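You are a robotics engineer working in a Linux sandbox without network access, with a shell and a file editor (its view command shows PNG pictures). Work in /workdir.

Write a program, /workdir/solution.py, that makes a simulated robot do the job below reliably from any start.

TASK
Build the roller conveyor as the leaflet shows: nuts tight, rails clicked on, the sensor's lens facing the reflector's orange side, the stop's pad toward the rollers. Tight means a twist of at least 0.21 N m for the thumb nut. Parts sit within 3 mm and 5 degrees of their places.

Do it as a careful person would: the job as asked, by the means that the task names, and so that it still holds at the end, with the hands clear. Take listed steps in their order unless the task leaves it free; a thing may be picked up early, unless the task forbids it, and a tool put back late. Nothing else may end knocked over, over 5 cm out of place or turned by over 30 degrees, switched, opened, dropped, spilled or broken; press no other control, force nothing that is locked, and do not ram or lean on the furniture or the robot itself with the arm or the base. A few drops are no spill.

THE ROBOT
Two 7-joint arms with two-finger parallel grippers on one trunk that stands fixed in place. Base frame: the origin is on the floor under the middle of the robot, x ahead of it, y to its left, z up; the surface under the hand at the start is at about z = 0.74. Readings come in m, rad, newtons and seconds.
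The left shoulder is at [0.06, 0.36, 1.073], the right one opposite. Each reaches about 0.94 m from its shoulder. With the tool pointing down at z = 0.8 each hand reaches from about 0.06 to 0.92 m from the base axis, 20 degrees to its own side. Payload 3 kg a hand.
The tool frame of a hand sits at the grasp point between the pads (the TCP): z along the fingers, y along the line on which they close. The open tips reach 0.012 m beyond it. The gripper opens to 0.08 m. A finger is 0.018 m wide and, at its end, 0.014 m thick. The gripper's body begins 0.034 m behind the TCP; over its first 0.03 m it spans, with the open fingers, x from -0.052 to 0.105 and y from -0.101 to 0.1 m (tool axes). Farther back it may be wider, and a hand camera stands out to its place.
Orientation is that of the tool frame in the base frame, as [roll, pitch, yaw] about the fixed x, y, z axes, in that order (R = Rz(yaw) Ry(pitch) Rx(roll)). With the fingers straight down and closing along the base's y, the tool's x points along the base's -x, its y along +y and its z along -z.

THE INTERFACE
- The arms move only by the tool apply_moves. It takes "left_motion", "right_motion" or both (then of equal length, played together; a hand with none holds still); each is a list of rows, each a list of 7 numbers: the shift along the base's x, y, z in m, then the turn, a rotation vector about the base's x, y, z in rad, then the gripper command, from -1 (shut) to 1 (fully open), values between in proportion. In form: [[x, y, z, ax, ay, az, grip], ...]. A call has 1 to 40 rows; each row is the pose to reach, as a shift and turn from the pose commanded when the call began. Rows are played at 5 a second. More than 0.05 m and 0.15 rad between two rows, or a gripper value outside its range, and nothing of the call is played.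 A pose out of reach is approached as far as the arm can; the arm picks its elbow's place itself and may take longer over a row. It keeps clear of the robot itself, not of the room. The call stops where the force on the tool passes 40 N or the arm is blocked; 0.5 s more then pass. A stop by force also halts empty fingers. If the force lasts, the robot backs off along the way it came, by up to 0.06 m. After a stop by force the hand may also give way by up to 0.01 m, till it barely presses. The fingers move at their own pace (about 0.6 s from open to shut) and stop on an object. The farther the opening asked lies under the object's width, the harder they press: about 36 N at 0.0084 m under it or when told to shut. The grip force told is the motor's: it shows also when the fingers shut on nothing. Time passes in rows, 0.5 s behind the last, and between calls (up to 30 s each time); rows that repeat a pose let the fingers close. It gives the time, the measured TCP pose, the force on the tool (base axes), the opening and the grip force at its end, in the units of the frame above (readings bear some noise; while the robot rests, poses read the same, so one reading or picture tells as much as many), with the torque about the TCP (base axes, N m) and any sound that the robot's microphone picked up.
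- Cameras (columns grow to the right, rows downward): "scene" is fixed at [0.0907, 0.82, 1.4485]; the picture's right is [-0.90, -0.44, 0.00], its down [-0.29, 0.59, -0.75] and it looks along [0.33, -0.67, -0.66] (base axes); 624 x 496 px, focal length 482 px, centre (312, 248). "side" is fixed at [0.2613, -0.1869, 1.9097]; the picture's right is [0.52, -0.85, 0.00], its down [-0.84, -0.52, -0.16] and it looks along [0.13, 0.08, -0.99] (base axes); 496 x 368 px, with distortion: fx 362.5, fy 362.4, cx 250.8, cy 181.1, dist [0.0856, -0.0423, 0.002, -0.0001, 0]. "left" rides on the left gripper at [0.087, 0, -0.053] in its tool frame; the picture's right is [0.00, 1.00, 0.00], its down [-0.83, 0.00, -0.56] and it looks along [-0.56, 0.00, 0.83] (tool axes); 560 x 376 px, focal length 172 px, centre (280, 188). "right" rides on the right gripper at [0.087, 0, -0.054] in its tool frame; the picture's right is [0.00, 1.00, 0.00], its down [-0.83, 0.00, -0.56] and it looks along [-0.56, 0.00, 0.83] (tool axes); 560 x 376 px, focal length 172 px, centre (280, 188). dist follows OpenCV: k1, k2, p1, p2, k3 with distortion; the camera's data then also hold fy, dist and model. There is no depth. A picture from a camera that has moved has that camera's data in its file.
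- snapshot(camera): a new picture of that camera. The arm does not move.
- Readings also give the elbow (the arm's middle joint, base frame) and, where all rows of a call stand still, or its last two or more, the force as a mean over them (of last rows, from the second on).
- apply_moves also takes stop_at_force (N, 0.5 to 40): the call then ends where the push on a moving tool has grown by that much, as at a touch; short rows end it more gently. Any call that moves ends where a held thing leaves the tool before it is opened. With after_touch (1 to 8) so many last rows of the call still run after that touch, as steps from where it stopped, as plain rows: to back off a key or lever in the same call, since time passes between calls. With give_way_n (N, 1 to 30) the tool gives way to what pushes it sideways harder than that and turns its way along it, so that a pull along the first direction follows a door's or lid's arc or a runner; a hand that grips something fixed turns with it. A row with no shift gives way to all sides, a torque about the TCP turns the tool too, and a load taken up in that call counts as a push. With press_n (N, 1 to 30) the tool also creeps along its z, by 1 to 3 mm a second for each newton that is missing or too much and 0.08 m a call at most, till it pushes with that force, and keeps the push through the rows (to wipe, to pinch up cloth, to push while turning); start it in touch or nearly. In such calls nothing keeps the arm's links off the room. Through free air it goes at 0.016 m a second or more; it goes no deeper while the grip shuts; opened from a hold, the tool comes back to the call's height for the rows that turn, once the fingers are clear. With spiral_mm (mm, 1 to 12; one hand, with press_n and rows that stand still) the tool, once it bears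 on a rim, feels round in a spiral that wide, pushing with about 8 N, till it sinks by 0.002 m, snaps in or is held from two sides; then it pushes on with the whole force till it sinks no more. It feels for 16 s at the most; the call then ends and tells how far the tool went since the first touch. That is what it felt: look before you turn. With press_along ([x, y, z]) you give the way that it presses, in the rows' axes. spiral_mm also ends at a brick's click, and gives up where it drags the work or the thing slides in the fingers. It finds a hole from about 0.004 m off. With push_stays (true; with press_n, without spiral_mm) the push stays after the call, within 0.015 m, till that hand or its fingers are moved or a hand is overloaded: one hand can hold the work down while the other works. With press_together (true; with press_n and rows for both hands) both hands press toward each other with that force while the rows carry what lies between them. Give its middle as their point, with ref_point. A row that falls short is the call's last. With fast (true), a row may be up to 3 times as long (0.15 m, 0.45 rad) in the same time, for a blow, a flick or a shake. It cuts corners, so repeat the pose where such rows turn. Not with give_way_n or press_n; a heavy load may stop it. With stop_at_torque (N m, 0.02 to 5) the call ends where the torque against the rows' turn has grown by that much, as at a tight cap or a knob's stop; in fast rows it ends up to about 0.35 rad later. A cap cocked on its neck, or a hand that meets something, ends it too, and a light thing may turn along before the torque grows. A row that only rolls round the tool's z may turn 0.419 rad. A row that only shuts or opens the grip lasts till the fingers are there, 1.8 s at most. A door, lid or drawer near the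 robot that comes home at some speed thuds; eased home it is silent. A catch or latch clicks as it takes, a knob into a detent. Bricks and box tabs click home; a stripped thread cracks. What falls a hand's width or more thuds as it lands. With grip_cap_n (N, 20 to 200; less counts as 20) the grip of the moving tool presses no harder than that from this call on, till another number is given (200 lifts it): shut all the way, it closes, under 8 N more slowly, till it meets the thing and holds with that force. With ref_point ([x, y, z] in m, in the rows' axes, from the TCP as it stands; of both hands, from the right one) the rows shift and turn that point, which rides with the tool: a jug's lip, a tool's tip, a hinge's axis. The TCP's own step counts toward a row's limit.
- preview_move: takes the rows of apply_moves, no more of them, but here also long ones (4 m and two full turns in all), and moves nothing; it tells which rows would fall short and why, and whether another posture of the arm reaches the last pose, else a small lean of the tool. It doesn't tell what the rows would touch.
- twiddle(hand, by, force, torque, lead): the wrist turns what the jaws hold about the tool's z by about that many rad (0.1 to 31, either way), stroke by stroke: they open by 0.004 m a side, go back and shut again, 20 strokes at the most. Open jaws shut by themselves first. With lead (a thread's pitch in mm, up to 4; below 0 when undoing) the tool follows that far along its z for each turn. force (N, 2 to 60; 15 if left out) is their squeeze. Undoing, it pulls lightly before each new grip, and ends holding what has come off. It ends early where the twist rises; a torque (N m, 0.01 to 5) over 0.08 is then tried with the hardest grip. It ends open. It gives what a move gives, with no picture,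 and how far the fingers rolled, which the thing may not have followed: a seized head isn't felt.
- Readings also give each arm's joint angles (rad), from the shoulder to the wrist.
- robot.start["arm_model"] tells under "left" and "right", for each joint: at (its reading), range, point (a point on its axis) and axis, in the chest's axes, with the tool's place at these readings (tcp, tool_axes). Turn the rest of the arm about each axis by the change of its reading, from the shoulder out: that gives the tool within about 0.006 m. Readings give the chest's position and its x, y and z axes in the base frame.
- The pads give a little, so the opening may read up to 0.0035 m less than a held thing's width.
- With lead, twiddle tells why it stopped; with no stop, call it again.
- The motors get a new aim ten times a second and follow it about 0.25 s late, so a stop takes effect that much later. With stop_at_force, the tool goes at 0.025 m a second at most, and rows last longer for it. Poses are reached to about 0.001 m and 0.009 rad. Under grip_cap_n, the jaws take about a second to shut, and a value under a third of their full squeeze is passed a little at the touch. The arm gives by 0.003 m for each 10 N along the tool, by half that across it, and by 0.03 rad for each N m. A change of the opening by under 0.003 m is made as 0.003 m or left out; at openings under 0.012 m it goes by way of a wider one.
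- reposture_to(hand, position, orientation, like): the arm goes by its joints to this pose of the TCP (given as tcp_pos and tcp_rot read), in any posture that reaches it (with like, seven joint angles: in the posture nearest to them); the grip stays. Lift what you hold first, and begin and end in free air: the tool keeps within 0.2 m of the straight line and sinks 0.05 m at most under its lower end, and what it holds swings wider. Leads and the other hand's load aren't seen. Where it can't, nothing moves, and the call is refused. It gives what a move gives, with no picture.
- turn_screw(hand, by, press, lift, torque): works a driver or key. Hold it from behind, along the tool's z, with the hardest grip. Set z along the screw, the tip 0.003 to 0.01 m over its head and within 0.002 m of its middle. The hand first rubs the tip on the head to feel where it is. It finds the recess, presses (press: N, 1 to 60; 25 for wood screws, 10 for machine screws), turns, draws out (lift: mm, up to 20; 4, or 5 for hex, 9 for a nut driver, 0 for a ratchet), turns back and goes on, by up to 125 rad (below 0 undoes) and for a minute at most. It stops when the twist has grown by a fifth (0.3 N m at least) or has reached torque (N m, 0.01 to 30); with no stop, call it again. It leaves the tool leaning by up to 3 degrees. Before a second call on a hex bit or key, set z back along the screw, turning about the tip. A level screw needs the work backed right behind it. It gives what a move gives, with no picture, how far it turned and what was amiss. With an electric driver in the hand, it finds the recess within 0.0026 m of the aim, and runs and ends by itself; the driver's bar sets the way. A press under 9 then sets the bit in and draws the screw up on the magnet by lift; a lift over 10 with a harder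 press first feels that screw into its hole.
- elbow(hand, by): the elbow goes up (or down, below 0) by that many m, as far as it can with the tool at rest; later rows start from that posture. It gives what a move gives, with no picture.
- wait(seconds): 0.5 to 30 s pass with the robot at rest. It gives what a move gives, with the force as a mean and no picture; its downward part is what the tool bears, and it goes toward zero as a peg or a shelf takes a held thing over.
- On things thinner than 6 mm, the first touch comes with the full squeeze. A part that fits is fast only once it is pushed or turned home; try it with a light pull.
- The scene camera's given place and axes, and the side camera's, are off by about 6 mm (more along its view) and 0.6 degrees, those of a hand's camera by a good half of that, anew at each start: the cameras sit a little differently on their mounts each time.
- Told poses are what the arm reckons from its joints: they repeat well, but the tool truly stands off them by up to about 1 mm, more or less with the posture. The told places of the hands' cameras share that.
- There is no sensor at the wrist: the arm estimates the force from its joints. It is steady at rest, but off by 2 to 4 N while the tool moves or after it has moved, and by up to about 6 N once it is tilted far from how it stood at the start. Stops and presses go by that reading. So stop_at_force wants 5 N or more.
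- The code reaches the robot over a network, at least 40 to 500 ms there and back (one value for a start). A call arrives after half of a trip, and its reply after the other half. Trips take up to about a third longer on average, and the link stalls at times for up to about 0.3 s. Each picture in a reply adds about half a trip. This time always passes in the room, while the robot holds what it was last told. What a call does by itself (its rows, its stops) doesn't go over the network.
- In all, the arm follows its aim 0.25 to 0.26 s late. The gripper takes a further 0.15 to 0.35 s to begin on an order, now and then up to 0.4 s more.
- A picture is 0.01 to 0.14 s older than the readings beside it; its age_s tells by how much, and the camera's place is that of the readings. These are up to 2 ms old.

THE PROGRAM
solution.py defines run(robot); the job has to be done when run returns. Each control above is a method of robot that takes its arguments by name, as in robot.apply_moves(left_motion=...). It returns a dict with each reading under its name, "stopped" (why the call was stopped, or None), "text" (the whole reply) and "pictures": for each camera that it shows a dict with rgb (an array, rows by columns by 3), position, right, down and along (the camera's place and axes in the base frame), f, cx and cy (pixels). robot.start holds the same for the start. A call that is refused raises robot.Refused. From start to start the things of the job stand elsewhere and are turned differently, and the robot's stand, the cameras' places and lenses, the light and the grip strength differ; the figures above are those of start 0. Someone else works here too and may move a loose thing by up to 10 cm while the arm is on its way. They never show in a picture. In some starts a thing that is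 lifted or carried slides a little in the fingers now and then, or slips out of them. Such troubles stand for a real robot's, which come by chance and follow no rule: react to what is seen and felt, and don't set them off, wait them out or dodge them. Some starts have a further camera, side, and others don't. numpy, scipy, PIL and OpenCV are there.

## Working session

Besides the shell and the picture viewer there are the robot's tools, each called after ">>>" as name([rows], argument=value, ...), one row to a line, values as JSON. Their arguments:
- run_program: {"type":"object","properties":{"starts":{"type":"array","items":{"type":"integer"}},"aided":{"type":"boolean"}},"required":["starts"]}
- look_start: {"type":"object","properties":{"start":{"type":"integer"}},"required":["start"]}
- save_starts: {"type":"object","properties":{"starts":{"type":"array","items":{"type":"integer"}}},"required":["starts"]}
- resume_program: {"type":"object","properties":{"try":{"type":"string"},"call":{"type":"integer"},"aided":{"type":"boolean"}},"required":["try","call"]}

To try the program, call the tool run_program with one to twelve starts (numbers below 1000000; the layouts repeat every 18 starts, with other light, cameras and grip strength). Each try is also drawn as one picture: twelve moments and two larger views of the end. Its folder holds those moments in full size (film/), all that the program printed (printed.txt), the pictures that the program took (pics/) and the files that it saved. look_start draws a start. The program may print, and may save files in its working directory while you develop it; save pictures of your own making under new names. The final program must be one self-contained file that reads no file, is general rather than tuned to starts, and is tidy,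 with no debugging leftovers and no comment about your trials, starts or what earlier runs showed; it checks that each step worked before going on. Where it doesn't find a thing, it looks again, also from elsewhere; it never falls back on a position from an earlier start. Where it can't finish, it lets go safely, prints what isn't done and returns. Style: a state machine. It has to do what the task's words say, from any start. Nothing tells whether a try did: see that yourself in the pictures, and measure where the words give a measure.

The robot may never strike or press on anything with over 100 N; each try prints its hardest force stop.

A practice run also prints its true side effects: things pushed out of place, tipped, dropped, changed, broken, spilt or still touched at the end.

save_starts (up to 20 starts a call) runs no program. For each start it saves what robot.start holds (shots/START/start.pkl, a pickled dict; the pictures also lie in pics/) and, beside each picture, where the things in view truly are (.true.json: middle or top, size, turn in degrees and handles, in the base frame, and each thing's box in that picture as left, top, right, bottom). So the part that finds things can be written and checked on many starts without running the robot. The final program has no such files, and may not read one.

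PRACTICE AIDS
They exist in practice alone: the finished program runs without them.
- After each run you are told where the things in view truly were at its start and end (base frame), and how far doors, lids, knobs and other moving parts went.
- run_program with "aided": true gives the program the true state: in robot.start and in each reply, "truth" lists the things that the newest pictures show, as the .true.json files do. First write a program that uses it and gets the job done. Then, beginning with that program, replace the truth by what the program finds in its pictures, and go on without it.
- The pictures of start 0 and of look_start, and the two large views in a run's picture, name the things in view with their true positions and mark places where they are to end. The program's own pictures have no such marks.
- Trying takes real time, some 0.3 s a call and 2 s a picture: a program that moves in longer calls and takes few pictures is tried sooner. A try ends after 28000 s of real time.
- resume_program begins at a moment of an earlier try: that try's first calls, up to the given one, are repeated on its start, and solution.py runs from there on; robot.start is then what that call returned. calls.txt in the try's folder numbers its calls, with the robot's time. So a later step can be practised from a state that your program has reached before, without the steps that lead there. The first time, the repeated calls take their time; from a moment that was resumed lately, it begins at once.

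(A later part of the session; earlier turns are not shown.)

```bash
cd /workdir && cat src/60_world.py src/70_arm.py src/80_plan.py
```

```text
# ---------------------------------------------------------------- what is known of the bench

HULLS = {kind: boxes_of(solids) for kind, solids in SOLIDS.items()}
STOCK = {"frame": 2, "rail": 2, "rubber roller": 2, "sensor": 1, "stop": 1, "nut": 2, "steel roller": 6, "reflector": 1}
LEEWAY = {"frame": (5, 5, 1, 1, 0.5, 3), "rail": (6, 3, 4, 1, 1.5, 1.5), "nut": (4, 4, 4, 2, 2, 0.01)} | {
    kind: (9, 4, 1, 0.01, 2, 6) for kind in ROLLERS} | {kind: (5, 5, 5, 12, 12, 16) for kind in POSTS}
STANDING_LEEWAY = (5, 5, 5, 0.5, 0.5, 20)
PLAUSIBLE, CONVINCING = 0.19, 0.27


class Part:
    def __init__(self, kind, pose, merit=1.0):
        self.kind, self.pose, self.merit = kind, pose, merit

    @property
    def middle(self):
        return apply(self.pose, SOLIDS[self.kind][0].boxes.middles[0])

    @property
    def boxes(self):
        return HULLS[self.kind].moved(self.pose)

    @property
    def body(self):
        """The main solid, without what may be stuck into other things."""
        return SOLIDS[self.kind][0].boxes.moved(self.pose)


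def nearest_views(views, place, count):
    showing = [view for view in views if view.shows(place[None])[0]]
    return sorted(showing, key=lambda view: norm((view.eye - place) * (1.5, 1.5, 1)))[:count]


def merit_of(kind, pose, views, others):
    """How convincingly the views show such a part in this pose."""
    solids = SOLIDS[kind]
    return edge_support(solids, pose, views, others) * np.sqrt(colour_support(solids, pose, views, others))


def examine(kind, pose, views, others, doubt):
    """The merit and pose of the best match near a guess; doubt scales how far off the guess may be."""
    views = nearest_views(views, Part(kind, pose).middle, 5)
    standing = kind in POSTS and abs(pose[2, 2]) > 0.97
    leeway = np.multiply(STANDING_LEEWAY if standing else LEEWAY[kind], doubt)
    reaches = {"frame": (2, 1)}.get(kind, np.geomspace(7 * doubt, 1.2, 3))
    if kind in LYING:
        pose, leeway, reaches = hunt(SOLIDS[kind], pose, views, others, leeway, pose[:3, :3]), leeway / 2, (1,)
    pose = fit(SOLIDS[kind], pose, views, others, leeway, reaches, pose[:3, :3])
    return merit_of(kind, pose, views, others), pose


def settled(kind, pose, ground):
    """The ways in which a lying part comes to rest near this pose: on its body alone, or on its pins too."""
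    found, level = [], flat(*place_of(pose), np.arctan2(pose[1, 0], pose[0, 0]))
    (half, _, radius), slopes = SOLIDS[kind][0].boxes.spans().max(0), np.linspace(-0.4, 0.4, 161)
    for length in {half, HULLS[kind].corners()[..., 0].max()}:
        along = np.linspace(1 - length, length - 1, int(length))
        tops = ground.tops(apply(level, along[:, None] * EX + 10 * EZ)) + np.where(abs(along) < half, radius, 3)
        heights = (tops - slopes[:, None] * along).max(1)
        best = (heights + abs(slopes)).argmin()
        lying = shift(z=heights[best] - pose[2, 3]) @ level @ turn(-np.arctan(slopes[best]) * EY)
        found += [lying] * all(abs(lying - other).max() > 0.05 for other in found)
    return found


def rests(kind, pose, others, slack):
    """Whether a part in this pose neither hovers nor sinks into anything."""
    part = Part(kind, pose)
    return part.body.clearance(others) > -slack and part.boxes.clearance(others) < slack


class World:
    """The parts that have been seen, the jobs that they serve, and what else stands about."""

    def __init__(self):
        self.parts, self.jobs = [], leaflet_jobs()
        self.leaflet = self.clutter = Boxes.join([])

    @property
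    def loose(self):
        return [part for part in self.parts if all(job.part is not part for job in self.jobs)]

    def known(self, *but):
        return Boxes.join([FIXTURES, self.leaflet] + [part.boxes for part in self.parts if part not in but])

    def obstacles(self, *but):
        return Boxes.join([self.known(*but), TABLE_SLAB, self.clutter])

    def add(self, part):
        self.parts.append(part)
        for job in self.jobs:
            if job.part is None and job.takes(part):
                job.part = part

    def forget(self, part):
        self.parts = [other for other in self.parts if other is not part]
        for job in self.jobs:
            if job.part is part:
                job.part = None

    def missing(self, kind):
        return STOCK[kind] - sum(part.kind == kind for part in self.parts)

    def candidates(self, kind, views, area, heights):
        others = self.known()
        ground = Boxes.join([others, TABLE_SLAB])
        poses, found = guesses(kind, views, area, others, heights), []
        for doubts in ((1.0, 0.4) if kind in ROLLERS else (1.0,), (1.0,), (0.4,)):
            if kind in LYING:
                poses = [lying for pose in poses for lying in settled(kind, pose, ground)]
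            found += [examine(kind, pose, views, others, doubt)
                      for pose in poses if rests(kind, pose, ground, 16) for doubt in doubts]
            poses = strongest([pair for pair in found if rests(kind, pair[1], ground, 6)], 3 + 4 * self.missing(kind))
        return sorted((pair for pair in found if rests(kind, pair[1], ground, 3)), key=lambda pair: -pair[0])

    def find_missing(self, views, area, heights):
        for kind in filter(self.missing, STOCK):
            for merit, pose in self.candidates(kind, views, area, heights):
                part = Part(kind, pose, merit)
                if merit > PLAUSIBLE and self.missing(kind) and part.body.clearance(self.known()) > -3:
                    self.add(part)


# ---------------------------------------------------------------- the arms

WRIST_BACK, WRIST_ASIDE = 207.0, 88.0
SPAN_LIMITS, SPAN_EASY = (220.0, 713.0), (250.0, 690.0)
TWIST_LIMIT, TWIST_EASY = 2.7, 2.3
WRIST = Block(58, 58, 58).boxes
COLUMN = Block(85, 95, (-340, 80)).boxes


class Arm:
    """One arm with its hand and camera. All poses are those of the tool, in the bench frame."""

    def __init__(self, robot, readings, hand):
        self.robot, self.readings, self.hand = robot, readings, hand
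        self.side = 1 if hand == "left" else -1
        self.bench, self.mount = shift(z=SURFACE - TABLE), np.eye(4)
        self.told_shoulder = 1000 * np.add(readings["chest position"], readings["arm_model"][hand]["point"][0])
        self.told_aim, self.opening = self.told_pose, FULL_OPENING
        self.sounds = ""

    @property
    def told_pose(self):
        pose = shift(*np.multiply(self.readings[self.hand + "_tcp_pos"], 1000))
        pose[:3, :3] = Rotation.from_euler("xyz", self.readings[self.hand + "_tcp_rot"]).as_matrix()
        return pose

    @property
    def pose(self):
        return inv(self.bench) @ self.told_pose

    @property
    def aim(self):
        return inv(self.bench) @ self.told_aim

    @property
    def shoulder(self):
        return (self.told_shoulder - self.bench[:3, 3]) @ self.bench[:3, :3]

    @property
    def width(self):
        return 1000 * self.readings[self.hand + "_grip_width"]

    @property
    def resting_pose(self):
        return tool_pose(self.shoulder + (290, 140 * self.side, -25))

    def wrist(self, pose):
        behind = pose[:3, 3] - WRIST_BACK * pose[:3, 2]
        inward = self.shoulder - behind
        return behind + WRIST_ASIDE * unit(inward - inward @ pose[:3, 2] * pose[:3, 2])

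    def span(self, pose):
        return norm(self.wrist(pose) - self.shoulder)

    def middle_yaw(self, pose):
        """The yaw at which the last joint would stand in the middle of its range."""
        out = pose[:3, 3] - WRIST_BACK * pose[:3, 2] - self.shoulder
        return np.arctan2(out[1], out[0]) - self.side * np.pi / 4

    def twist(self, pose):
        return wrap(yaw_of(pose @ DOWN) - self.middle_yaw(pose))

    def strain(self, pose):
        """0 for a pose that the arm takes with ease, more near its limits, infinite beyond them."""
        span, twist = self.span(pose), abs(self.twist(pose))
        across = (self.shoulder[1] - pose[1, 3]) * self.side - 0.5 * (pose[0, 3] - self.shoulder[0])
        if not SPAN_LIMITS[0] < span < SPAN_LIMITS[1] or twist > TWIST_LIMIT or across > 400:
            return np.inf
        return (max(0, SPAN_EASY[0] - span, span - SPAN_EASY[1]) / 20 + max(0, twist - TWIST_EASY) * 2
                + max(0, across - 250) / 150)

    def boxes(self, pose):
        return Boxes.join([HAND.moved(pose), WRIST.moved(shift(*self.wrist(pose)))])

    def within_reach(self, pose):
        for _ in range(40):
            span = self.span(pose)
            excess = span - np.clip(span, SPAN_LIMITS[0] + 5, SPAN_LIMITS[1])
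            if abs(excess) < 0.5:
                break
            pose = shift(*-excess * unit((self.wrist(pose) - self.shoulder) * (1, 1, 0))) @ pose
        return pose

    def line(self, start, goal, step=44.0, swing=0.125):
        """Poses on the straight way to the goal; the hand turns the way round that its last joint allows."""
        def coordinates(pose):
            yaw = self.middle_yaw(pose) + self.twist(pose)
            return np.r_[pose[:3, 3], turn_of(pose @ DOWN @ turn(-yaw * EZ))[:2], yaw]
        first, last = coordinates(start), coordinates(goal)
        count = int(np.ceil(max(1, norm((last - first)[:3]) / step, norm((last - first)[3:]) / swing)))
        return [shift(*at[:3]) @ turn((at[3], at[4], 0)) @ turn(at[5] * EZ) @ DOWN
                for at in np.linspace(first, last, count + 1)[1:]]

    def row(self, pose, opening):
        gap = gap_between(self.told_aim, self.bench @ pose)
        return [float(value) for value in (*gap[:3] / 1000, *gap[3:], 2 * opening / FULL_OPENING - 1)]

    def call(self, control, **arguments):
        try:
            reply = getattr(self.robot, control)(**arguments)
        except self.robot.Refused as refusal:
            raise StepFailed(f"{control} was refused: {refusal}") from refusal
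        self.readings.update(reply)
        self.sounds += str(reply.get("heard") or "")
        return reply

    def reaches(self, poses):
        """Whether the robot says that the arm can go through these poses in turn."""
        way = [pose for start, goal in zip([self.aim] + poses, poses) for pose in self.line(start, goal, 250, 1.0)]
        rows = [self.row(self.within_reach(pose), self.opening) for pose in way[:40]]
        return "fall short" not in self.call("preview_move", **{self.hand + "_motion": rows})["text"]

    def play(self, poses, openings=None, **options):
        """Goes through the poses; returns why the robot stopped short, or None."""
        steps = list(zip(poses, openings or itertools.repeat(self.opening)))
        while steps:
            rows = list(itertools.takewhile(lambda row: norm(row[3:6]) < 2.9, itertools.starmap(self.row, steps[:40])))
            stopped = self.call("apply_moves", **{self.hand + "_motion": rows}, **options)["stopped"]
            (pose, self.opening), steps = steps[len(rows) - 1], steps[len(rows):]
            self.told_aim = self.told_pose if stopped else self.bench @ pose
            if stopped:
                return stopped
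        return None

    def follow(self, poses):
        """Goes through poses in free air and makes sure that the tool arrives."""
        for _ in range(3):
            if stopped := self.play(poses + poses[-1:]):
                raise StepFailed(f"the {self.hand} arm was stopped: {stopped}")
            miss = gap_between(self.told_aim, self.told_pose)
            arrived = norm(miss[:3]) < 2 and norm(miss[3:]) < 0.02
            self.told_aim = nudged(self.told_aim, miss * (0.3 if arrived else 1))
            if arrived:
                return
            poses = self.line(self.aim, poses[-1], 20)
        raise StepFailed(f"the {self.hand} arm falls short")

    def go(self, goal, step=30.0):
        self.follow(self.line(self.aim, goal, step))

    def feel(self, goal, force, step=4.0):
        """Goes slowly toward the goal until something resists; returns how much of the way is left."""
        way = unit(place_of(goal) - place_of(self.aim))
        stopped = self.play(self.line(self.aim, goal, step), stop_at_force=force)
        left = (place_of(goal) - place_of(self.pose)) @ way
        if stopped:
            self.told_aim = self.bench @ shift(*-left * way) @ goal
        return left

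    def travel(self, goal, obstacles, load=()):
        """Goes up, across and down to the goal, no higher than the hand and its load (boxes) need."""
        obstacles = Boxes.join([obstacles, COLUMN.moved(shift(*self.shoulder))])
        tips = Boxes.join([fingers(round(max(self.opening, self.width))), *load])
        start = self.aim
        for height in np.arange(min(start[2, 3], goal[2, 3]), 400, 20):
            up, over = (self.within_reach(raised(pose, max(0, height - pose[2, 3]))) for pose in (start, goal))
            across = [self.within_reach(pose) for pose in self.line(up, over)]
            if all(Boxes.join([self.boxes(pose), tips.moved(pose)]).clearance(obstacles, 20) > 16 for pose in across):
                corners = [start, up, *across, goal]
                return self.follow([pose for ends in zip(corners, corners[1:]) for pose in self.line(*ends, 46, 0.135)])
        raise StepFailed("there is no free way")

    def grip(self, opening):
        self.play([self.aim], [opening])

    def view_of(self, picture):
        return View(picture, self.told_pose, self.width, self.bench, self.mount)

    def look(self):
        return self.view_of(self.call("snapshot", camera=self.hand)["pictures"][self.hand])

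    def look_from(self, eye, yaw, pitch, obstacles):
        """Takes a picture from as near this place of the camera as reach and obstacles allow."""
        for _ in range(30):
            pose = tool_pose(eye, yaw * DEG, pitch * DEG) @ shift(*-CAMERA_PLACE)
            excess = np.sign(self.span(pose) - np.clip(self.span(pose), *SPAN_EASY))
            hindered = Boxes.join([self.boxes(pose), fingers(FULL_OPENING).moved(pose)]).clearance(obstacles, 30) < 25
            overwound = np.sign(self.twist(pose)) * (abs(self.twist(pose)) > TWIST_EASY)
            if not (excess or hindered or overwound):
                break
            eye = eye - 8 * excess * unit((eye - self.shoulder) * (1, 1, 0)) + hindered * np.array([-10, 0, 10])
            yaw, pitch = yaw - 10 * overwound, pitch - 4 * excess * np.cos(yaw * DEG)
        self.opening = FULL_OPENING
        self.travel(pose, obstacles)
        return self.look()


# ---------------------------------------------------------------- choosing how to take a part and where to put it

Grasp = collections.namedtuple("Grasp", "tool width cost")
Move = collections.namedtuple("Move", "cost arm part grasp spin opening goal release job")
Screwing = collections.namedtuple("Screwing", "cost arm tool")

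HOVER = 40.0
STROKE, STROKE_OPENING = 47 * DEG, 35
DETOUR = 3.5


def grasps_at(anchor, yaw, width, pitches, stand_offs, cost=0.0):
    """Grasps from above that close across the anchor; stand_offs: the cost of each distance of the TCP from it."""
    return [Grasp(tool_pose(anchor, yaw + flip, pitch * DEG) @ shift(z=-stand_off), width, cost + extra)
            for flip in (0, np.pi) for pitch in {*pitches, *np.negative(pitches)}
            for stand_off, extra in stand_offs.items()]


@functools.lru_cache(maxsize=None)
def grasps_of(kind):
    if kind == "frame":
        sets = [grasps_at((x, 0, 44), 0, 4, (0, 10, 20), {0: 0, 7: 1}, abs(x) / 25) for x in (-35, 0, 35)]
    elif kind == "rail":
        sets = [grasps_at((x, 0, 0), 0, 12, (0, 10, 20), {7.5: 0, 12: 0.6, 16: 2}, abs(x) / 35)
                for x in range(-90, 91, 30)]
    elif kind == "nut":
        sets = [grasps_at((0, 0, 0), 0, 27, (0, 8, 16, 26), {12: 0, 15.5: 1.5})]
    elif kind in ROLLERS:
        sets = [grasps_at((x, 0, 0), 0, 20, (0, 14, 28), {7: 0, 10: 0.6}, abs(x) / 25) for x in (-27, -14, 0, 14, 27)]
        sets.append(grasps_at((0, 0, 0), np.pi / 2, 76, (0,), {17.6: 2.5}))
    else:
        head = boxes_of(SOLIDS[kind][:1] + SOLIDS[kind][2:]).corners().reshape(-1, 3)
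        middle, size = (head.min(0) + head.max(0)) / 2, np.ptp(head, axis=0)
        sets = [grasps_at(middle * (0, 1, 1), 0, size[1], range(0, 151, 15), {9: 0, 15: 0.4, 2: 0.3}),
                grasps_at(middle, np.pi / 2, size[0], range(0, 151, 15), {9: 0, 2: 0.3}, 0.7)]
    return [grasp for grasp in sum(sets, []) if HAND.moved(grasp.tool).clearance(HULLS[kind]) > 4]


def spins_of(kind):
    """Turns that leave a part looking the same."""
    if kind in ROLLERS:
        return [turn(angle * DEG * EX) for angle in (0, -13, 13, -26, 26, -40, 40)]
    return [turn(angle * DEG * EZ) for angle in range(0, 180, 15)] if kind == "nut" else [np.eye(4)]


def backed_off(tool, by):
    """The tool drawn away from a grasp: as straight up as its pads allow."""
    return shift(*by * unit(EZ - tool[2, 1] * tool[:3, 1])) @ tool


def ease(arm, tool):
    """What a pose and the hover above it cost the arm."""
    lean = np.arccos(min(1, -tool[2, 2])) / DEG
    return (lean / 28) ** 2 + max(arm.strain(tool), arm.strain(backed_off(tool, HOVER))) if lean < 62 else np.inf


def room_for(arm, tool, width, obstacles, margins):
    """The cost of how close the hand comes to things, and the best of the openings that the margins offer."""
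    poses = (tool, backed_off(tool, 20))
    body = Boxes.join(map(arm.boxes, poses)).clearance(obstacles, 12)
    best = (np.inf, None)
    for margin, extra in margins.items() if body > 3 else ():
        opening = int(min(FULL_OPENING, max(12, width + margin)))
        if extra < best[0]:
            gap = Boxes.join(map(fingers(opening).moved, poses)).clearance(obstacles, 4)
            if gap > 0.5:
                best = min(best, (extra + (4 - gap) ** 2 / 5 + (12 - body) ** 2 / 35, opening))
    return best


def near(boxes, place, reach=330):
    return boxes[(abs(boxes.middles - place) < boxes.spans() + reach).all(1)]


def lifts_freely(part, obstacles):
    """Whether the part can rise without taking anything along."""
    least = min(0, part.boxes.clearance(obstacles)) - 0.7
    return all(part.boxes.moved(shift(z=z)).clearance(obstacles, 3) > (least if z < 24 else 1.5)
               for z in range(8, 90, 10))


class Planner:
    def __init__(self, world, arms):
        self.world, self.arms = world, arms
        self.busy = None
        self.mishaps = collections.Counter()

    def effort(self, arm, tool):
        """A small cost for the time that it takes to get there."""
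        return 0.5 * (arm is not self.busy) + 0.05 * abs(arm.twist(tool) - arm.twist(arm.aim))

    def moves(self, part, goal, obstacles, job=None, slack=0.0):
        """The best ways to take the part to the goal in one go, cheapest first."""
        there, here = near(obstacles, place_of(goal)), near(obstacles, part.middle)
        if not lifts_freely(part, here[here.middles[:, 2] + here.spans()[:, 2] > part.body.lowest()]):
            return []
        flips = (0, np.pi) if part.kind in LYING else (0,)
        goals = [goal @ turn(flip * EZ) @ spin for flip in flips for spin in spins_of(part.kind)]
        grasps = grasps_of(part.kind)

        @functools.lru_cache(maxsize=None)
        def placings(arm, number):
            found = []
            for cost, k in sorted((ease(arm, pose @ grasps[number].tool), k) for k, pose in enumerate(goals)):
                if cost < min([total + 0.2 for total, _, _ in found], default=np.inf):
                    tight, release = room_for(arm, goals[k] @ grasps[number].tool, grasps[number].width, there,
                                              {12: 0, 8: 0.05, 4: 0.1})
                    found += [(cost + tight, goals[k], release)] * bool(release)
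            return found

        picks = [(grasp.cost + self.mishaps[part.kind, number] + ease(arm, part.pose @ spin @ grasp.tool),
                  arm, number, spin)
                 for arm in self.arms if norm((arm.shoulder - part.middle)[:2]) < 930
                 for number, grasp in enumerate(grasps) for spin in spins_of(part.kind)]
        moves, bound = [], 20.0
        for cost, arm, number, spin in sorted(picks, key=lambda pick: pick[0]):
            if cost > bound:
                break
            tool = part.pose @ spin @ grasps[number].tool
            tight, opening = room_for(arm, tool, grasps[number].width, here, {14: 0, 9: 0.4, 5: 1.3})
            cost += tight + self.effort(arm, tool)
            for more, pose, release in placings(arm, number) if cost < bound else ():
                more += 0.05 * abs(arm.twist(tool) - arm.twist(pose @ grasps[number].tool))
                moves.append(Move(cost + more, arm, part, number, spin, opening, pose, release, job))
                bound = min(bound, cost + more + slack)
        return sorted(moves, key=lambda move: move.cost)

    def first_in_reach(self, moves):
        for move in moves[:4] + moves[4::max(1, len(moves) // 12)]:
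            grasp = grasps_of(move.part.kind)[move.grasp].tool
            tools = (move.part.pose @ move.spin @ grasp, move.goal @ grasp)
            if move.arm.reaches([backed_off(tool, by) for tool in tools for by in (100, 0, 100)]):
                return move
        return None

    def obstacles_at(self, job):
        """What will stand on the bench when the job's turn comes, loose parts left aside."""
        earlier = self.world.jobs[:self.world.jobs.index(job)]
        return Boxes.join([self.world.obstacles(*self.world.loose)]
                          + [Part(other.kind, other.seat).boxes for other in earlier if other.part is None])

    def later_cost(self, part):
        """What it will cost to fit the part from where it lies, once its turn has come."""
        job = next((job for job in self.world.jobs if job.kind == part.kind and job.part is None), None)
        moves = self.moves(part, raised(job.seat, job.drop), self.obstacles_at(job)) if job else []
        return moves[0].cost if moves else 20.0

    def resting_poses(self, part):
        """Poses for the part on free places of the table, the handiest first."""
        table = Overhead([], TABLE_TOP, TABLE, 5.0)
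        things = Boxes.join([self.world.known(part), self.world.clutter, CONVEYOR.grown(25)])
        room = 5 * ndimage.distance_transform_edt(np.pad(table.outside(things, 300), 1))[1:-1, 1:-1]
        spots = table.grid[::3, ::3].reshape(-1, 3) * (1, 1, 0)
        costs = norm(spots - part.middle) + norm(spots) + 3 * np.maximum(spots[:, 0] - 120, 0)
        reach = np.min([norm((spots - arm.shoulder)[:, :2]) for arm in self.arms], 0)
        costs += 6 * abs(reach - np.clip(reach, 380, 700))
        tall = part.kind not in LYING
        for other in self.world.loose + [Part(job.kind, job.seat) for job in self.world.jobs if tall]:
            if other is not part and (tall or other.kind not in LYING):
                costs += 10 * np.maximum(140 - norm((spots - other.middle)[:, :2]), 0)
        attitudes = [np.eye(4)]
        if part.kind in POSTS and part.pose[2, 2] < 0.7:
            attitudes = [pose for pose in ATTITUDES[part.kind] if pose[2, 0] > -0.5 and pose[2, 2] > -0.5
                         and pose[2, 2] - part.pose[2, 2] < 1.5]
        found = []
        for attitude, yaw in itertools.product(attitudes, np.arange(4 if tall else 2) * np.pi / 2):
            corners = HULLS[part.kind].moved(turn(yaw * EZ) @ attitude).corners().reshape(-1, 3)
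            middle = np.r_[(corners.min(0) + corners.max(0))[:2] / 2, corners[:, 2].min() - TABLE]
            least = ndimage.minimum_filter(room, np.int32(np.ptp(corners[:, :2], axis=0) / 5) + 1)[::3, ::3].ravel()
            totals = np.where(least > 24, costs + 8 * np.maximum(45 - least, 0), np.inf)
            for _ in range(3):
                best = totals.argmin()
                if np.isfinite(totals[best]):
                    found.append((-totals[best], flat(*spots[best] - middle, yaw) @ attitude))
                totals[norm(spots - spots[best]) < 120] = np.inf
        return strongest(found, 24)

    def aside(self, part, obstacles):
        """The move to a free place from where the part can be fitted later; or None."""
        options = []
        for rank, pose in enumerate(self.resting_poses(part)):
            if moves := self.moves(part, pose, obstacles, slack=0.5):
                later = self.later_cost(Part(part.kind, pose)) + 0.1 * rank
                options += [move._replace(cost=move.cost + later) for move in moves[:3]]
            if options and rank >= min(move.cost for move in options) * 2 - 4:
                break
        return self.first_in_reach(sorted(options, key=lambda move: move.cost))

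    def fitting(self, job, parts, obstacles_for):
        """The move that fits the handiest of the parts, or else brings it to a better place; or None."""
        goal = raised(job.seat, job.drop)
        moves = [move for part in parts for move in self.moves(part, goal, obstacles_for(part), job, slack=1.0)]
        return self.first_in_reach(sorted(moves, key=lambda move: move.cost))

    def screwing(self, job, obstacles):
        """The handiest way to hold the hand in the middle of its strokes on a nut; or None."""
        options = []
        for arm, yaw, pitch in itertools.product(self.arms, (0, np.pi), (0, -4, 4, -8, 8)):
            tool = tool_pose(place_of(job.seat) + 13.5 * EZ, yaw, pitch * DEG)
            poses = [nudged(tool, np.r_[0, 0, 0, angle * EZ]) for angle in np.linspace(-STROKE, STROKE, 9)]
            if Boxes.join(map(arm.boxes, poses)).clearance(obstacles) > 4:
                cost = max(map(arm.strain, poses)) + abs(pitch) / 3 + self.effort(arm, tool)
                options += [Screwing(cost, arm, tool)] * bool(np.isfinite(cost))
        return min(options, key=lambda option: option.cost, default=None)

    def unblocked(self, plan, places, spared=()):
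        """What plan(ignored parts) gives, unless loose parts near the places hinder: then the move of one of them."""
        best = plan(())
        if best and best.cost < DETOUR or len(spared) > 3:
            return best
        distances = {part: min(norm((part.boxes.middles - place)[:, :2]).min() for place in places)
                     for part in self.world.loose if part not in spared}
        neighbours = sorted((part for part in distances if distances[part] < 170),
                            key=lambda part: (part.kind not in POSTS, distances[part]))
        groups = [[part] for part in neighbours] + [neighbours[:count + 1] for count in range(1, len(neighbours))]
        for group in groups:
            free = plan(group)
            if free and (not best or free.cost + DETOUR * len(group) < best.cost):
                if move := self.cleared(group[-1], spared):
                    return move
        return best

    def cleared(self, part, spared=()):
        """The move that sets the part aside, or first one that is in its way; or None."""
        return self.unblocked(lambda ignored: self.aside(part, self.world.obstacles(part, *ignored)),
                              [part.middle], (*spared, part))

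    def in_the_way(self, job):
        """The loose parts that lie where the job's part goes, or that it would shut in."""
        space = CONVEYOR if job.kind == "frame" else Part(job.kind, job.seat).boxes
        for part in self.world.loose:
            gap = part.boxes.clearance(space, 120)
            if part.kind != job.kind and (gap < 4 or job.kind == "frame" and gap < 120 and self.later_cost(part) > 9):
                yield part

    def next_step(self, job):
        """The move or the screwing that brings the job forward."""
        world = self.world
        if job.part:
            step = self.unblocked(lambda ignored: self.screwing(job, world.obstacles(*ignored)), [place_of(job.seat)])
        else:
            parts = sorted((part for part in world.loose if part.kind == job.kind), key=lambda part: norm(part.middle))
            steps = itertools.chain(map(self.cleared, self.in_the_way(job)), self.fittings(job, parts),
                                    map(self.cleared, parts))
            step = next(filter(None, steps), None)
        if step is None:
            raise StepFailed(f"no way found for the {job.name}")
        return step

    def fittings(self, job, parts):
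        """Steps toward fitting one of the parts: an easy one if there is any, else whatever it takes."""
        best = self.fitting(job, parts, self.world.obstacles)
        yield best if best and best.cost < DETOUR + 1 else None
        for part in [best.part] if best else parts:
            yield self.unblocked(
                lambda ignored: self.fitting(job, [part], lambda own: self.world.obstacles(own, *ignored)),
                [part.middle, place_of(job.seat)], (part,))
```

```bash
cd /workdir && cat src/40_view.py src/45_plate.py src/50_fit.py
```

```text
# ---------------------------------------------------------------- pictures

def told_camera(picture):
    pose = shift(*np.multiply(picture["position"], 1000))
    pose[:3, :3] = np.transpose([picture["right"], picture["down"], picture["along"]])
    return pose


class View:
    """One picture of a hand camera, placed in the bench frame."""

    def __init__(self, picture, tool, opening, bench, mount):
        self.rgb = np.asarray(picture["rgb"], np.uint8)
        self.focal = picture["f"]
        self.centre = np.array([picture["cx"], picture["cy"]]) - 0.5
        self.told, self.told_tool, self.opening = told_camera(picture), tool, round(opening)
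        self.place(bench, mount)

    def place(self, bench, mount):
        """bench: the bench frame as the arm reckons it; mount: the camera against its told pose."""
        self.pose = inv(bench) @ self.told @ mount
        self.tool = inv(bench) @ self.told_tool
        self.eye = place_of(self.pose)
        self.open = np.zeros(self.rgb.shape[:2], np.float32)
        self.open[2:-2, 2:-2] = 1
        own = Boxes.join([fingers(self.opening).grown(0.5), Block(20, 101, (-60, -33)).boxes]).moved(self.tool)
        for corners in own.corners():
            cv2.fillConvexPoly(self.open, cv2.convexHull(self.project(corners).round().astype(np.int32)), 0)
        self.open = cv2.erode(self.open, np.ones((3, 3)))

    def depth(self, points):
        return (points - self.eye) @ self.pose[:3, 2]

    def project(self, points):
        local = (points - self.eye) @ self.pose[:3, :3]
        return self.centre + self.focal * local[..., :2] / np.maximum(local[..., 2:], 1.0)

    def rays(self, pixels):
        local = (pixels - self.centre) / self.focal
        return unit(local @ self.pose[:3, :2].T + self.pose[:3, 2])

    def on_level(self, pixels, z):
        rays = self.rays(pixels)
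        return self.eye + rays * (z - self.eye[2]) / rays[..., 2:]

    def shows(self, points):
        return (sample(self.open, self.project(points)) > 0.9) & (self.depth(points) > 15)

    def grey(self):
        return self.rgb.astype(np.float32).mean(2)

    def white(self):
        """What a grey as bright as the table top looks like; it takes out exposure and colour cast."""
        spots = level_grid(*TABLE_TOP, TABLE, 8).reshape(-1, 3)
        colours = sample(self.rgb, self.project(spots[self.shows(spots) & (norm(spots - self.eye) < 450)])) + 2.0
        redness, blueness = np.log(colours[:, ::2] / colours[:, 1:2]).T
        brown = (abs(redness - 0.24) < 0.15) & (abs(blueness + 0.3) < 0.18) & (redness - blueness > 0.33)
        return np.float32((np.median(colours[brown], 0) if brown.sum() > 20 else (125, 100, 75)) * TABLE_TO_GREY)

    def colours(self):
        """For each colour of the kit, how well each pixel matches it, from 0 to 1."""
        logs = np.log((cv2.GaussianBlur(self.rgb.astype(np.float32), (0, 0), 0.7) + 2) / self.white)
        light, red, blue = logs.max(2), logs[..., 0] - logs[..., 1], logs[..., 2] - logs[..., 1]
        tint = np.hypot(red, blue)
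        white = ramp(light, -0.55, -0.3) * ramp(tint, 0.28, 0.18)
        specks = cv2.blur(cv2.morphologyEx(np.exp(logs[..., 1]), cv2.MORPH_BLACKHAT, np.ones((7, 7))), (9, 9))
        return {
            "blue": ramp(blue - red, 0.3, 0.7),
            "yellow": ramp(blue, -0.6, -0.95) * ramp(red, 0.55, 0.42),
            "red": ramp(red, 0.42, 0.62) * ramp(blue, -0.65, -0.4),
            "orange": ramp(red, 0.38, 0.52) * ramp(blue, -0.4, -0.65),
            "black": ramp(light, -0.35, -0.6) * ramp(tint, 0.36, 0.2),
            "dark": ramp(light, -0.3, -0.6),
            "white": white,
            "plain": white * ramp(specks, 0.07, 0.025),
            "table": ramp(np.hypot(red - 0.22, blue + 0.26), 0.2, 0.1),
            "gleam": ramp(tint, 0.36, 0.22) * ramp(light, -0.9, -0.6),
            "metal": ramp(tint, 0.7, 0.5) * ramp(light, -0.9, -0.5),
        }

    def slopes(self):
        """The picture's slopes to the right and downward, in brightness and in two stressed tints."""
        mix = np.float32([[1 / 3, 1 / 3, 1 / 3], [1.5, -1.5, 0], [0.75, 0.75, -1.5]])
        image = cv2.GaussianBlur(cv2.transform(self.rgb / self.white, mix), (0, 0), 0.6)
        return [cv2.Sobel(image, cv2.CV_32F, 1 - k, k) / 8 for k in (0, 1)]

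    def sharpness(self, pixels, across):
        """How clearly the picture changes at these pixels in the given direction alone."""
        right, down = (sample(slope, pixels) for slope in self.slopes)
        x, y = across[..., :1], across[..., 1:]
        return np.maximum(norm(right * x + down * y) - 1.3 * norm(right * y - down * x), 0)


def ramp(values, none, full):
    return np.clip((values - none) / (full - none), 0, 1)


def sample(image, pixels):
    """The image's values at these pixels; zero outside it."""
    maps = np.clip(pixels, -9, 9999).astype(np.float32).reshape(len(pixels), -1, 2) if len(pixels) else None
    shape = pixels.shape[:-1] + image.shape[2:]
    return np.zeros(shape) if maps is None else cv2.remap(image, maps, None, cv2.INTER_LINEAR).reshape(shape)


# ---------------------------------------------------------------- the plate's hole grid

def dark_dots(view, grid, farthest):
    """The middles of small dark spots on a plane that is given as a grid of points 1 mm apart."""
    image = cv2.GaussianBlur(sample(view.grey, view.project(grid)), (0, 0), 0.7)
    filled = cv2.morphologyEx(image, cv2.MORPH_CLOSE, cv2.getStructuringElement(cv2.MORPH_ELLIPSE, (9, 9)))
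    depth = cv2.GaussianBlur((filled - image) / (filled + 8), (0, 0), 1.4)
    usable = cv2.erode(np.uint8(view.shows(grid) & (norm(grid - view.eye) < farthest)), np.ones((11, 11)),
                       borderValue=0)
    i, j = np.nonzero((depth == ndimage.maximum_filter(depth, 9)) & (depth > 0.05) & (usable > 0))
    points = grid[i, j]
    for di, dj in ((1, 0), (0, 1)):
        before, after = depth[i - di, j - dj], depth[i + di, j + dj]
        part = 0.5 * (before - after) / (before + after - 2 * depth[i, j] - 1e-9)
        points = points + part[:, None] * (grid[di, dj] - grid[0, 0])
    return points


def grid_members(points):
    """The points that have neighbours one pitch away at right angles, and four times the grid's angle."""
    pairs = cKDTree(points).query_pairs(PITCH * 1.13, output_type="ndarray")
    pairs = pairs[norm(points[pairs[:, 0]] - points[pairs[:, 1]]) > PITCH * 0.88]
    steps = points[pairs[:, 0]] - points[pairs[:, 1]]
    votes = np.zeros(len(points), complex)
    for ends in pairs.T:
        np.add.at(votes, ends, np.exp(4j * np.arctan2(steps[:, 1], steps[:, 0])))
    return points[abs(votes) > 2.5], votes[abs(votes) > 2.5]


def locate_plate(views):
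    """The plate's rough pose, as the place of its size that holds the most grid holes; or None."""
    grid = level_grid((200, -550), (1000, 550), 0, 1.0)
    found = [grid_members(dark_dots(view, grid, 480)) for view in views]
    points, votes = (np.concatenate(column) for column in zip(*found))
    if len(points) < 80:
        return None
    likely = np.linspace(-np.pi, np.pi, 180)
    yaw = likely[np.exp(20 * np.cos(np.angle(votes) - likely[:, None])).sum(1).argmax()] / 4
    points = points[np.cos(np.angle(votes) - 4 * yaw) > 0.95]
    frame = flat(*np.median(points, 0), yaw)
    grid = apply(frame, level_grid((-400, -500), (400, 500), 0, 1.0))
    tally = sum(view.shows(grid) & (norm(grid - view.eye) < 480) for view in views) * -0.25 / PITCH ** 2
    local = apply(inv(frame), points)
    tally += np.histogram2d(local[:, 0], local[:, 1], tally.shape, ((-400, 400), (-500, 500)))[0]
    size = np.int32(PLATE_HOLES[::-1] * PITCH)
    merit = 2 * cv2.boxFilter(tally, -1, size, normalize=False) - cv2.boxFilter(tally, -1, size + 50, normalize=False)
    return flat(*grid[np.unravel_index(merit.argmax(), merit.shape)], yaw) if merit.max() > 30 else None


def number_holes(view):
    """Pixels of the plate's holes and their places on the grid, right up to whole pitches; or None."""
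    points = dark_dots(view, level_grid((-150, -235), (150, 235), 0, 1.0), 330)
    members = grid_members(points)[0][:, :2]
    if len(members) < 40:
        return None
    phases = np.exp(2j * np.pi * members / PITCH)
    agreement = ((norm(members[:, None] - members) < 40) @ phases * phases.conj()).real.sum(1)
    seed = members[(agreement - norm(members) / 20).argmax()]
    mapping = np.array([[1, 0, -seed[0]], [0, 1, -seed[1]], [0, 0, PITCH]])
    for radius, slack in ((30, 0.25), (50, 0.12), (80, 0.12), (130, 0.1), (200, 0.1), (500, 0.08), (500, 0.07)):
        places = cv2.perspectiveTransform(points[None, :, :2], mapping)[0]
        good = (norm(points[:, :2] - seed) < radius) & (norm(places - places.round()) < slack)
        mapping = cv2.findHomography(points[good, :2], places[good].round())[0] if good.sum() > 8 else None
        if mapping is None:
            return None
    return view.project(points[good]), np.c_[places[good].round() * PITCH, np.zeros(good.sum())]


def calibrate(views, bench):
    """The bench frame and the camera's mount that fit the holes in all these views; or None."""
    found = [(view, *holes) for view in views if (holes := number_holes(view)) and len(holes[0]) > 50]
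    if len(found) < 4:
        return None
    # Each view tells where its camera stands up to whole pitches; one mount offset suits them all.
    offsets = np.array(list(itertools.product(np.arange(-14, 14.1, 0.7), np.arange(-14, 14.1, 0.7), range(-22, 23))))
    shifts = []
    for view, pixels, places in found:
        lens = np.array([[view.focal, 0, view.centre[0]], [0, view.focal, view.centre[1]], [0, 0, 1]])
        _, spin, place = cv2.solvePnP(places, pixels, lens, None)
        eye = place_of(inv(shift(*place.ravel()) @ turn(spin)))
        shifts.append(apply(view.pose, offsets) - eye)
    shifts = np.array(shifts)
    phases = np.exp(2j * np.pi * shifts[..., :2] / PITCH).mean(0)
    best = (abs(phases).sum(1) - shifts[..., 2].var(0) / 12 - (norm(offsets) / 80) ** 2).argmax()
    origin = np.angle(phases[best]) / (2 * np.pi) * PITCH
    for (_, _, places), moved in zip(found, shifts[:, best]):
        places[:, :2] += np.round((moved[:2] - origin) / PITCH) * PITCH
    # The plate's middle is where its outline takes in the most holes and the fewest places without one.
    holes = np.concatenate([places for _, _, places in found])
    lattice = level_grid((-16 * PITCH, -22 * PITCH), (16 * PITCH, 22 * PITCH), 0, PITCH).reshape(-1, 3)
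    watched = sum(view.shows(lattice) & (norm(lattice - view.eye) < 280) for view, _, _ in found)
    middles = (np.array(list(itertools.product(range(-5, 6), repeat=2))) + (PLATE_HOLES - 1) % 2 / 2) * PITCH
    inside = (abs(np.r_[holes, lattice][:, :2] - middles[:, None]) < PLATE_HOLES * PITCH / 2).all(2)
    merit = inside @ np.r_[np.ones(len(holes)), -0.3 * watched]
    if np.diff(np.sort(merit))[-1] < 4:
        return None
    middle = np.r_[middles[merit.argmax()], 0]

    def misfit(values):
        errors = [values[9:11] * 2000]
        for view, pixels, places in found:
            camera = inv(bench @ nudged(np.eye(4), values[6:])) @ view.told @ nudged(np.eye(4), values[:6])
            local = apply(inv(camera), places - middle)
            errors.append((view.centre + view.focal * local[:, :2] / local[:, 2:] - pixels).ravel())
        return np.concatenate(errors)

    first = np.r_[offsets[best], 0, 0, 0, origin + middle[:2], shifts[:, best, 2].mean(), 0, 0, 0]
    fitted = least_squares(misfit, first, loss="soft_l1", f_scale=0.3, x_scale="jac")
    if np.median(abs(fitted.fun)) > 0.5:
        return None
    return bench @ nudged(np.eye(4), fitted.x[6:]), nudged(np.eye(4), fitted.x[:6])


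# ---------------------------------------------------------------- fitting a shape to pictures

class Outline:
    """The points on a shape's edges that one view shows, and what the picture holds across them."""

    def __init__(self, solids, pose, view, others):
        eye = apply(inv(pose), view.eye)
        edges = [solid.edges(eye) for solid in solids]
        counts = [len(rows) for rows in edges]
        colour = np.repeat([solid.colour for solid in solids], counts)
        point, along, one, two = np.concatenate(edges).transpose(1, 0, 2)
        facing = np.array([((eye - point) * face).sum(1) > 0 for face in (one, two)])
        placed, outward, own = apply(pose, point), one + two, boxes_of(solids)
        # Edges are judged in groups: either end, either side of the main solid, either side of the rest.
        side = (outward @ np.cross(eye, EX) > 0) + np.where(np.arange(len(point)) < len(edges[0]), 2, 4)
        group = np.where(abs(along[:, 0]) > 0.7, side, point[:, 0] > 0)
        keep = np.flatnonzero(facing.any(0) & view.shows(placed))
        for face, other in ((one, two), (two, one)):
            probe = point[keep] + 0.3 * face[keep] - 0.1 * other[keep]
            keep = keep[~(abs((probe - own.middles[:, None]) @ own.axes) < own.halves[:, None]).all(2).any(0)]
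        keep = keep[~own.hide(point[keep] + 0.2 * outward[keep], eye) & ~others.grown(-1).hide(placed[keep], view.eye)]
        self.view, self.points, self.colour = view, placed[keep], colour[keep]
        self.pixels = view.project(self.points)
        along, outward = (view.project(self.points + 0.1 * way[keep] @ pose[:3, :3].T) - self.pixels
                          for way in (along, outward))
        self.across = unit(along[:, ::-1] * (1, -1))
        self.across *= np.where((self.across * outward).sum(1) < 0, -1, 1)[:, None]
        self.bounding, self.group = ~facing.all(0)[keep], group[keep]
        self.weight = np.where(self.bounding, 1, 0.4) * np.minimum(10 * norm(along), 1.5)
        self.scale = view.focal / view.depth(self.points)
        # The flanks of a shiny drum mirror the ground, so it may look that much slimmer.
        self.flank = np.repeat([solid.flank for solid in solids], counts)[keep] * self.scale * (self.group > 1)

    def evidence(self, offsets):
        """Edge strength at these offsets (pixels) across the outline, and its worth given the colour inside."""
        across = self.across[:, None]
        pixels = self.pixels[:, None] + offsets[..., None] * across
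        strength = self.view.sharpness(pixels, across)
        worth = strength / (strength + 0.015)
        for name in set(self.colour) - {"metal"}:
            mine = (self.colour == name) & self.bounding
            if name == "gleam":
                pace = (across * self.scale[:, None, None])[mine]
                inside, outside = (np.mean([self.view.sharpness(pixels[mine] + k * pace, across[mine]) for k in ks], 0)
                                   for ks in (np.arange(-13, -2.9, 1.25), np.arange(1, 6.1, 1.25)))
                worth[mine] *= (inside / (inside + outside + 0.005)) ** 2 * 1.5
            else:
                inside, outside = (sample(self.view.colours[name], (pixels + k * across)[mine]) for k in (-2, 2.5))
                worth[mine] *= (0.05 + 0.95 * inside) * (1 - (0.15 if name == "white" else 0.5) * outside)
        return strength, worth

    def matches(self, reach):
        """For each point, the offsets of the picture's edges within reach (mm) and their worth."""
        count = int(min(reach * self.scale.max(), 24)) + 3
        offsets = np.arange(-count, count + 1.0)
        strength, worth = self.evidence(offsets)
        before, here, after = strength[:, :-2], strength[:, 1:-1], strength[:, 2:]
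        peak = (here > before) & (here >= after)
        exact = offsets[1:-1] + np.where(peak, 0.5 * (before - after) / (before + after - 2 * here - 1e-9), 0)
        worth = worth[:, 1:-1] * peak * here / (ndimage.maximum_filter1d(here, 7) + 1e-9)
        return np.c_[exact, exact + self.flank[:, None]], np.c_[worth, worth * (self.flank[:, None] > 0) * 0.9]


class HoleMarks:
    """The holes of a sieve that one view shows; each counts as a level and an upright piece of edge."""

    def __init__(self, sieve, pose, view, others):
        holes = apply(pose, sieve.holes)
        dots = dark_dots(view, apply(pose, sieve.face), 330)
        distance, nearest = cKDTree(holes).query(dots)
        keep = (distance < 4.5) & (unit(view.eye - dots) @ pose[:3, 2] > 0.45)
        keep[keep] = ~others.grown(2).hide(dots[keep] + 6 * unit(view.eye - dots[keep]), view.eye)
        self.view, self.points = view, np.tile(holes[nearest[keep]], (2, 1))
        self.pixels = view.project(self.points)
        self.across = np.repeat(np.eye(2), keep.sum(), 0)
        self.offsets = ((np.tile(view.project(dots[keep]), (2, 1)) - self.pixels) * self.across).sum(1)
        self.weight, self.group = np.ones(len(self.points)), np.full(len(self.points), 6)
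        self.scale = view.focal / view.depth(self.points)

    def matches(self, reach):
        return self.offsets[:, None], np.ones((len(self.offsets), 1))


def leverage_of(line, origin):
    """How far each of the points moves across its edge for each unit of a nudge."""
    moves = [np.broadcast_to(way, line.points.shape) for way in np.eye(3)]
    moves += [np.cross(way, line.points - origin) for way in np.eye(3)]
    return np.transpose([((line.view.project(line.points + 1e-4 * move) - line.pixels) * line.across).sum(1) * 1e4
                         for move in moves])


def outlines(solids, pose, views, others):
    return [line for view in views if len((line := Outline(solids, pose, view, others)).points) > 4]


def hole_marks(solids, pose, views, others):
    others = Boxes.join([others, boxes_of(solids).moved(pose)])
    return [HoleMarks(solid, pose, view, others) for solid in solids if isinstance(solid, Sieve) for view in views]


def fit(solids, pose, views, others, leeway, reaches=(5, 2, 1), axes=np.eye(3)):
    """The pose near the given one whose edges lie best on those of the views.

    leeway: how far it may plausibly be off along and about the axes (mm, degrees).
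    """
    first = pose
    restraint = np.kron(np.eye(2), axes.T) / (np.array(leeway) * (1, 1, 1, DEG, DEG, DEG))[:, None]
    restraint = restraint.T @ restraint
    for reach in reaches:
        lines = [(line, leverage_of(line, place_of(pose)), *line.matches(2 * reach))
                 for line in outlines(solids, pose, views, others) + hole_marks(solids, pose, views, others)]
        step = np.zeros(6)
        for blur in reach * np.array([1, 0.8, 0.6, 0.5, 0.4]):
            normal, pull = restraint.copy(), -restraint @ gap_between(first, pose)
            for line, leverage, offsets, worth in lines:
                width = np.maximum(blur * line.scale, 0.6)
                trust = worth ** 2 * np.exp(-0.5 * ((offsets - (leverage @ step)[:, None]) / width[:, None]) ** 2)
                total = trust.sum(1) + 1e-9
                weighted = leverage.T * line.weight * total / (total + 0.1) / (2 * width ** 2)
                normal += weighted @ leverage
                pull += weighted @ ((trust * offsets).sum(1) / total)
            step = np.linalg.solve(normal, pull)
        pose = nudged(pose, step)
    return pose


def hunt(solids, pose, views, others, leeway, axes):
    """Like fit, but rough and over a wider range: an evolutionary search that is not misled by the nearest edge."""
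    lines = outlines(solids, pose, views, others)
    if not lines:
        return pose
    reach, fields = 20, []
    for line in lines:
        offsets, worth = line.matches(2.5 * max(leeway[:3]))
        field = np.zeros((len(offsets), 4 * reach + 1), np.float32)
        rows, columns = np.nonzero(worth * (abs(offsets) < reach - 2))
        field[rows, np.int32((2 * (offsets[rows, columns] + reach)).round())] = worth[rows, columns]
        fields.append(np.max([np.roll(field, k, 1) * np.exp(-k * k / 7) for k in range(-3, 4)], 0))
    field = np.concatenate(fields)
    leverage = np.float32(np.concatenate([leverage_of(line, place_of(pose)) for line in lines]))
    weights = np.float32(np.concatenate([np.eye(6)[line.group] * line.weight[:, None] for line in lines]))
    spread_by = (np.array(leeway) * (1, 1, 1, DEG, DEG, DEG))[:, None] * np.kron(np.eye(2), axes.T)
    chance, kept = np.random.default_rng(len(field)), np.zeros((1, 6))
    for size in (1.0, 0.4, 1.0, 0.3, 0.6, 0.2, 0.08):
        changes = chance.normal(0, size, (500, 6)) * (chance.random((500, 6)) < 0.5)
        changes = changes[changes.any(1)]
        trials = np.r_[kept, chance.choice(kept, len(changes)) + changes]
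        columns = np.clip(np.float32(2 * trials @ spread_by) @ leverage.T + 2 * reach + 0.5, 0, 4 * reach)
        support = field.take(np.int32(columns) + np.arange(0, field.size, field.shape[1])) @ weights + 0.4
        kept = trials[np.argsort(0.02 * (trials ** 2).sum(1) - np.log(support).mean(1))[:30]]
    return nudged(pose, kept[0] @ spread_by)


def edge_support(solids, pose, views, others):
    """The share of the shape's visible edges that the views bear out, lengthwise and crosswise ones alike."""
    borne, total = np.full(7, 0.4), np.full(7, 2.0)
    for line in outlines(solids, pose, views, others) + hole_marks(solids, pose, views, others):
        offsets, worth = line.matches(1)
        slack = np.maximum(0.7 * line.scale, 0.8)[:, None]
        borne += np.bincount(line.group, line.weight * (worth * np.exp(-0.5 * (offsets / slack) ** 2)).max(1), 7)
        total += np.bincount(line.group, line.weight, 7)
    return np.exp(np.average(np.log(borne / total), weights=np.sqrt(total - 1.99)))


def colour_support(solids, pose, views, others):
    """How well the views bear out the least convincing of the shape's colours; a hidden one is left in doubt."""
    own = boxes_of(solids).moved(pose)
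    colour = np.repeat([solid.colour for solid in solids], [len(solid.boxes.halves) for solid in solids])
    tally = {name: np.array([12.0, 20.0]) for name in (set(colour) - {"metal"}) or {"metal"}}
    for view in views:
        corners = np.clip(view.project(own.corners().reshape(-1, 3)), 0, view.rgb.shape[1::-1])
        size = np.ptp(corners, axis=0)
        pixels = corners.min(0) + size * level_grid((0.02, 0.02), (1, 1), 0, 0.04).reshape(-1, 3)[:, :2]
        rays = view.rays(pixels + np.array([[[1.5, 0]], [[-0.75, 1.3]], [[-0.75, -1.3]]]))
        entries = np.array([own.entries(view.eye, bundle) for bundle in rays])
        names, distance = colour[entries.argmin(1)], entries.min(1)
        inner = np.flatnonzero(np.isfinite(distance).all(0) & (names == names[0]).all(0))
        inner = inner[np.ptp(distance[:, inner], axis=0) < 5 * distance[0, inner] / view.focal]
        surface = view.eye + rays[0, inner] * distance[0, inner, None]
        seen = inner[view.shows(surface) & ~others.hide(surface, view.eye)]
        for name in tally:
            values = sample(view.colours[name], pixels[seen][names[0, seen] == name])
            tally[name] += np.array([values.sum(), len(values)]) * min(size.prod() / len(pixels), 6)
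    return min(matched / area for matched, area in tally.values())
```

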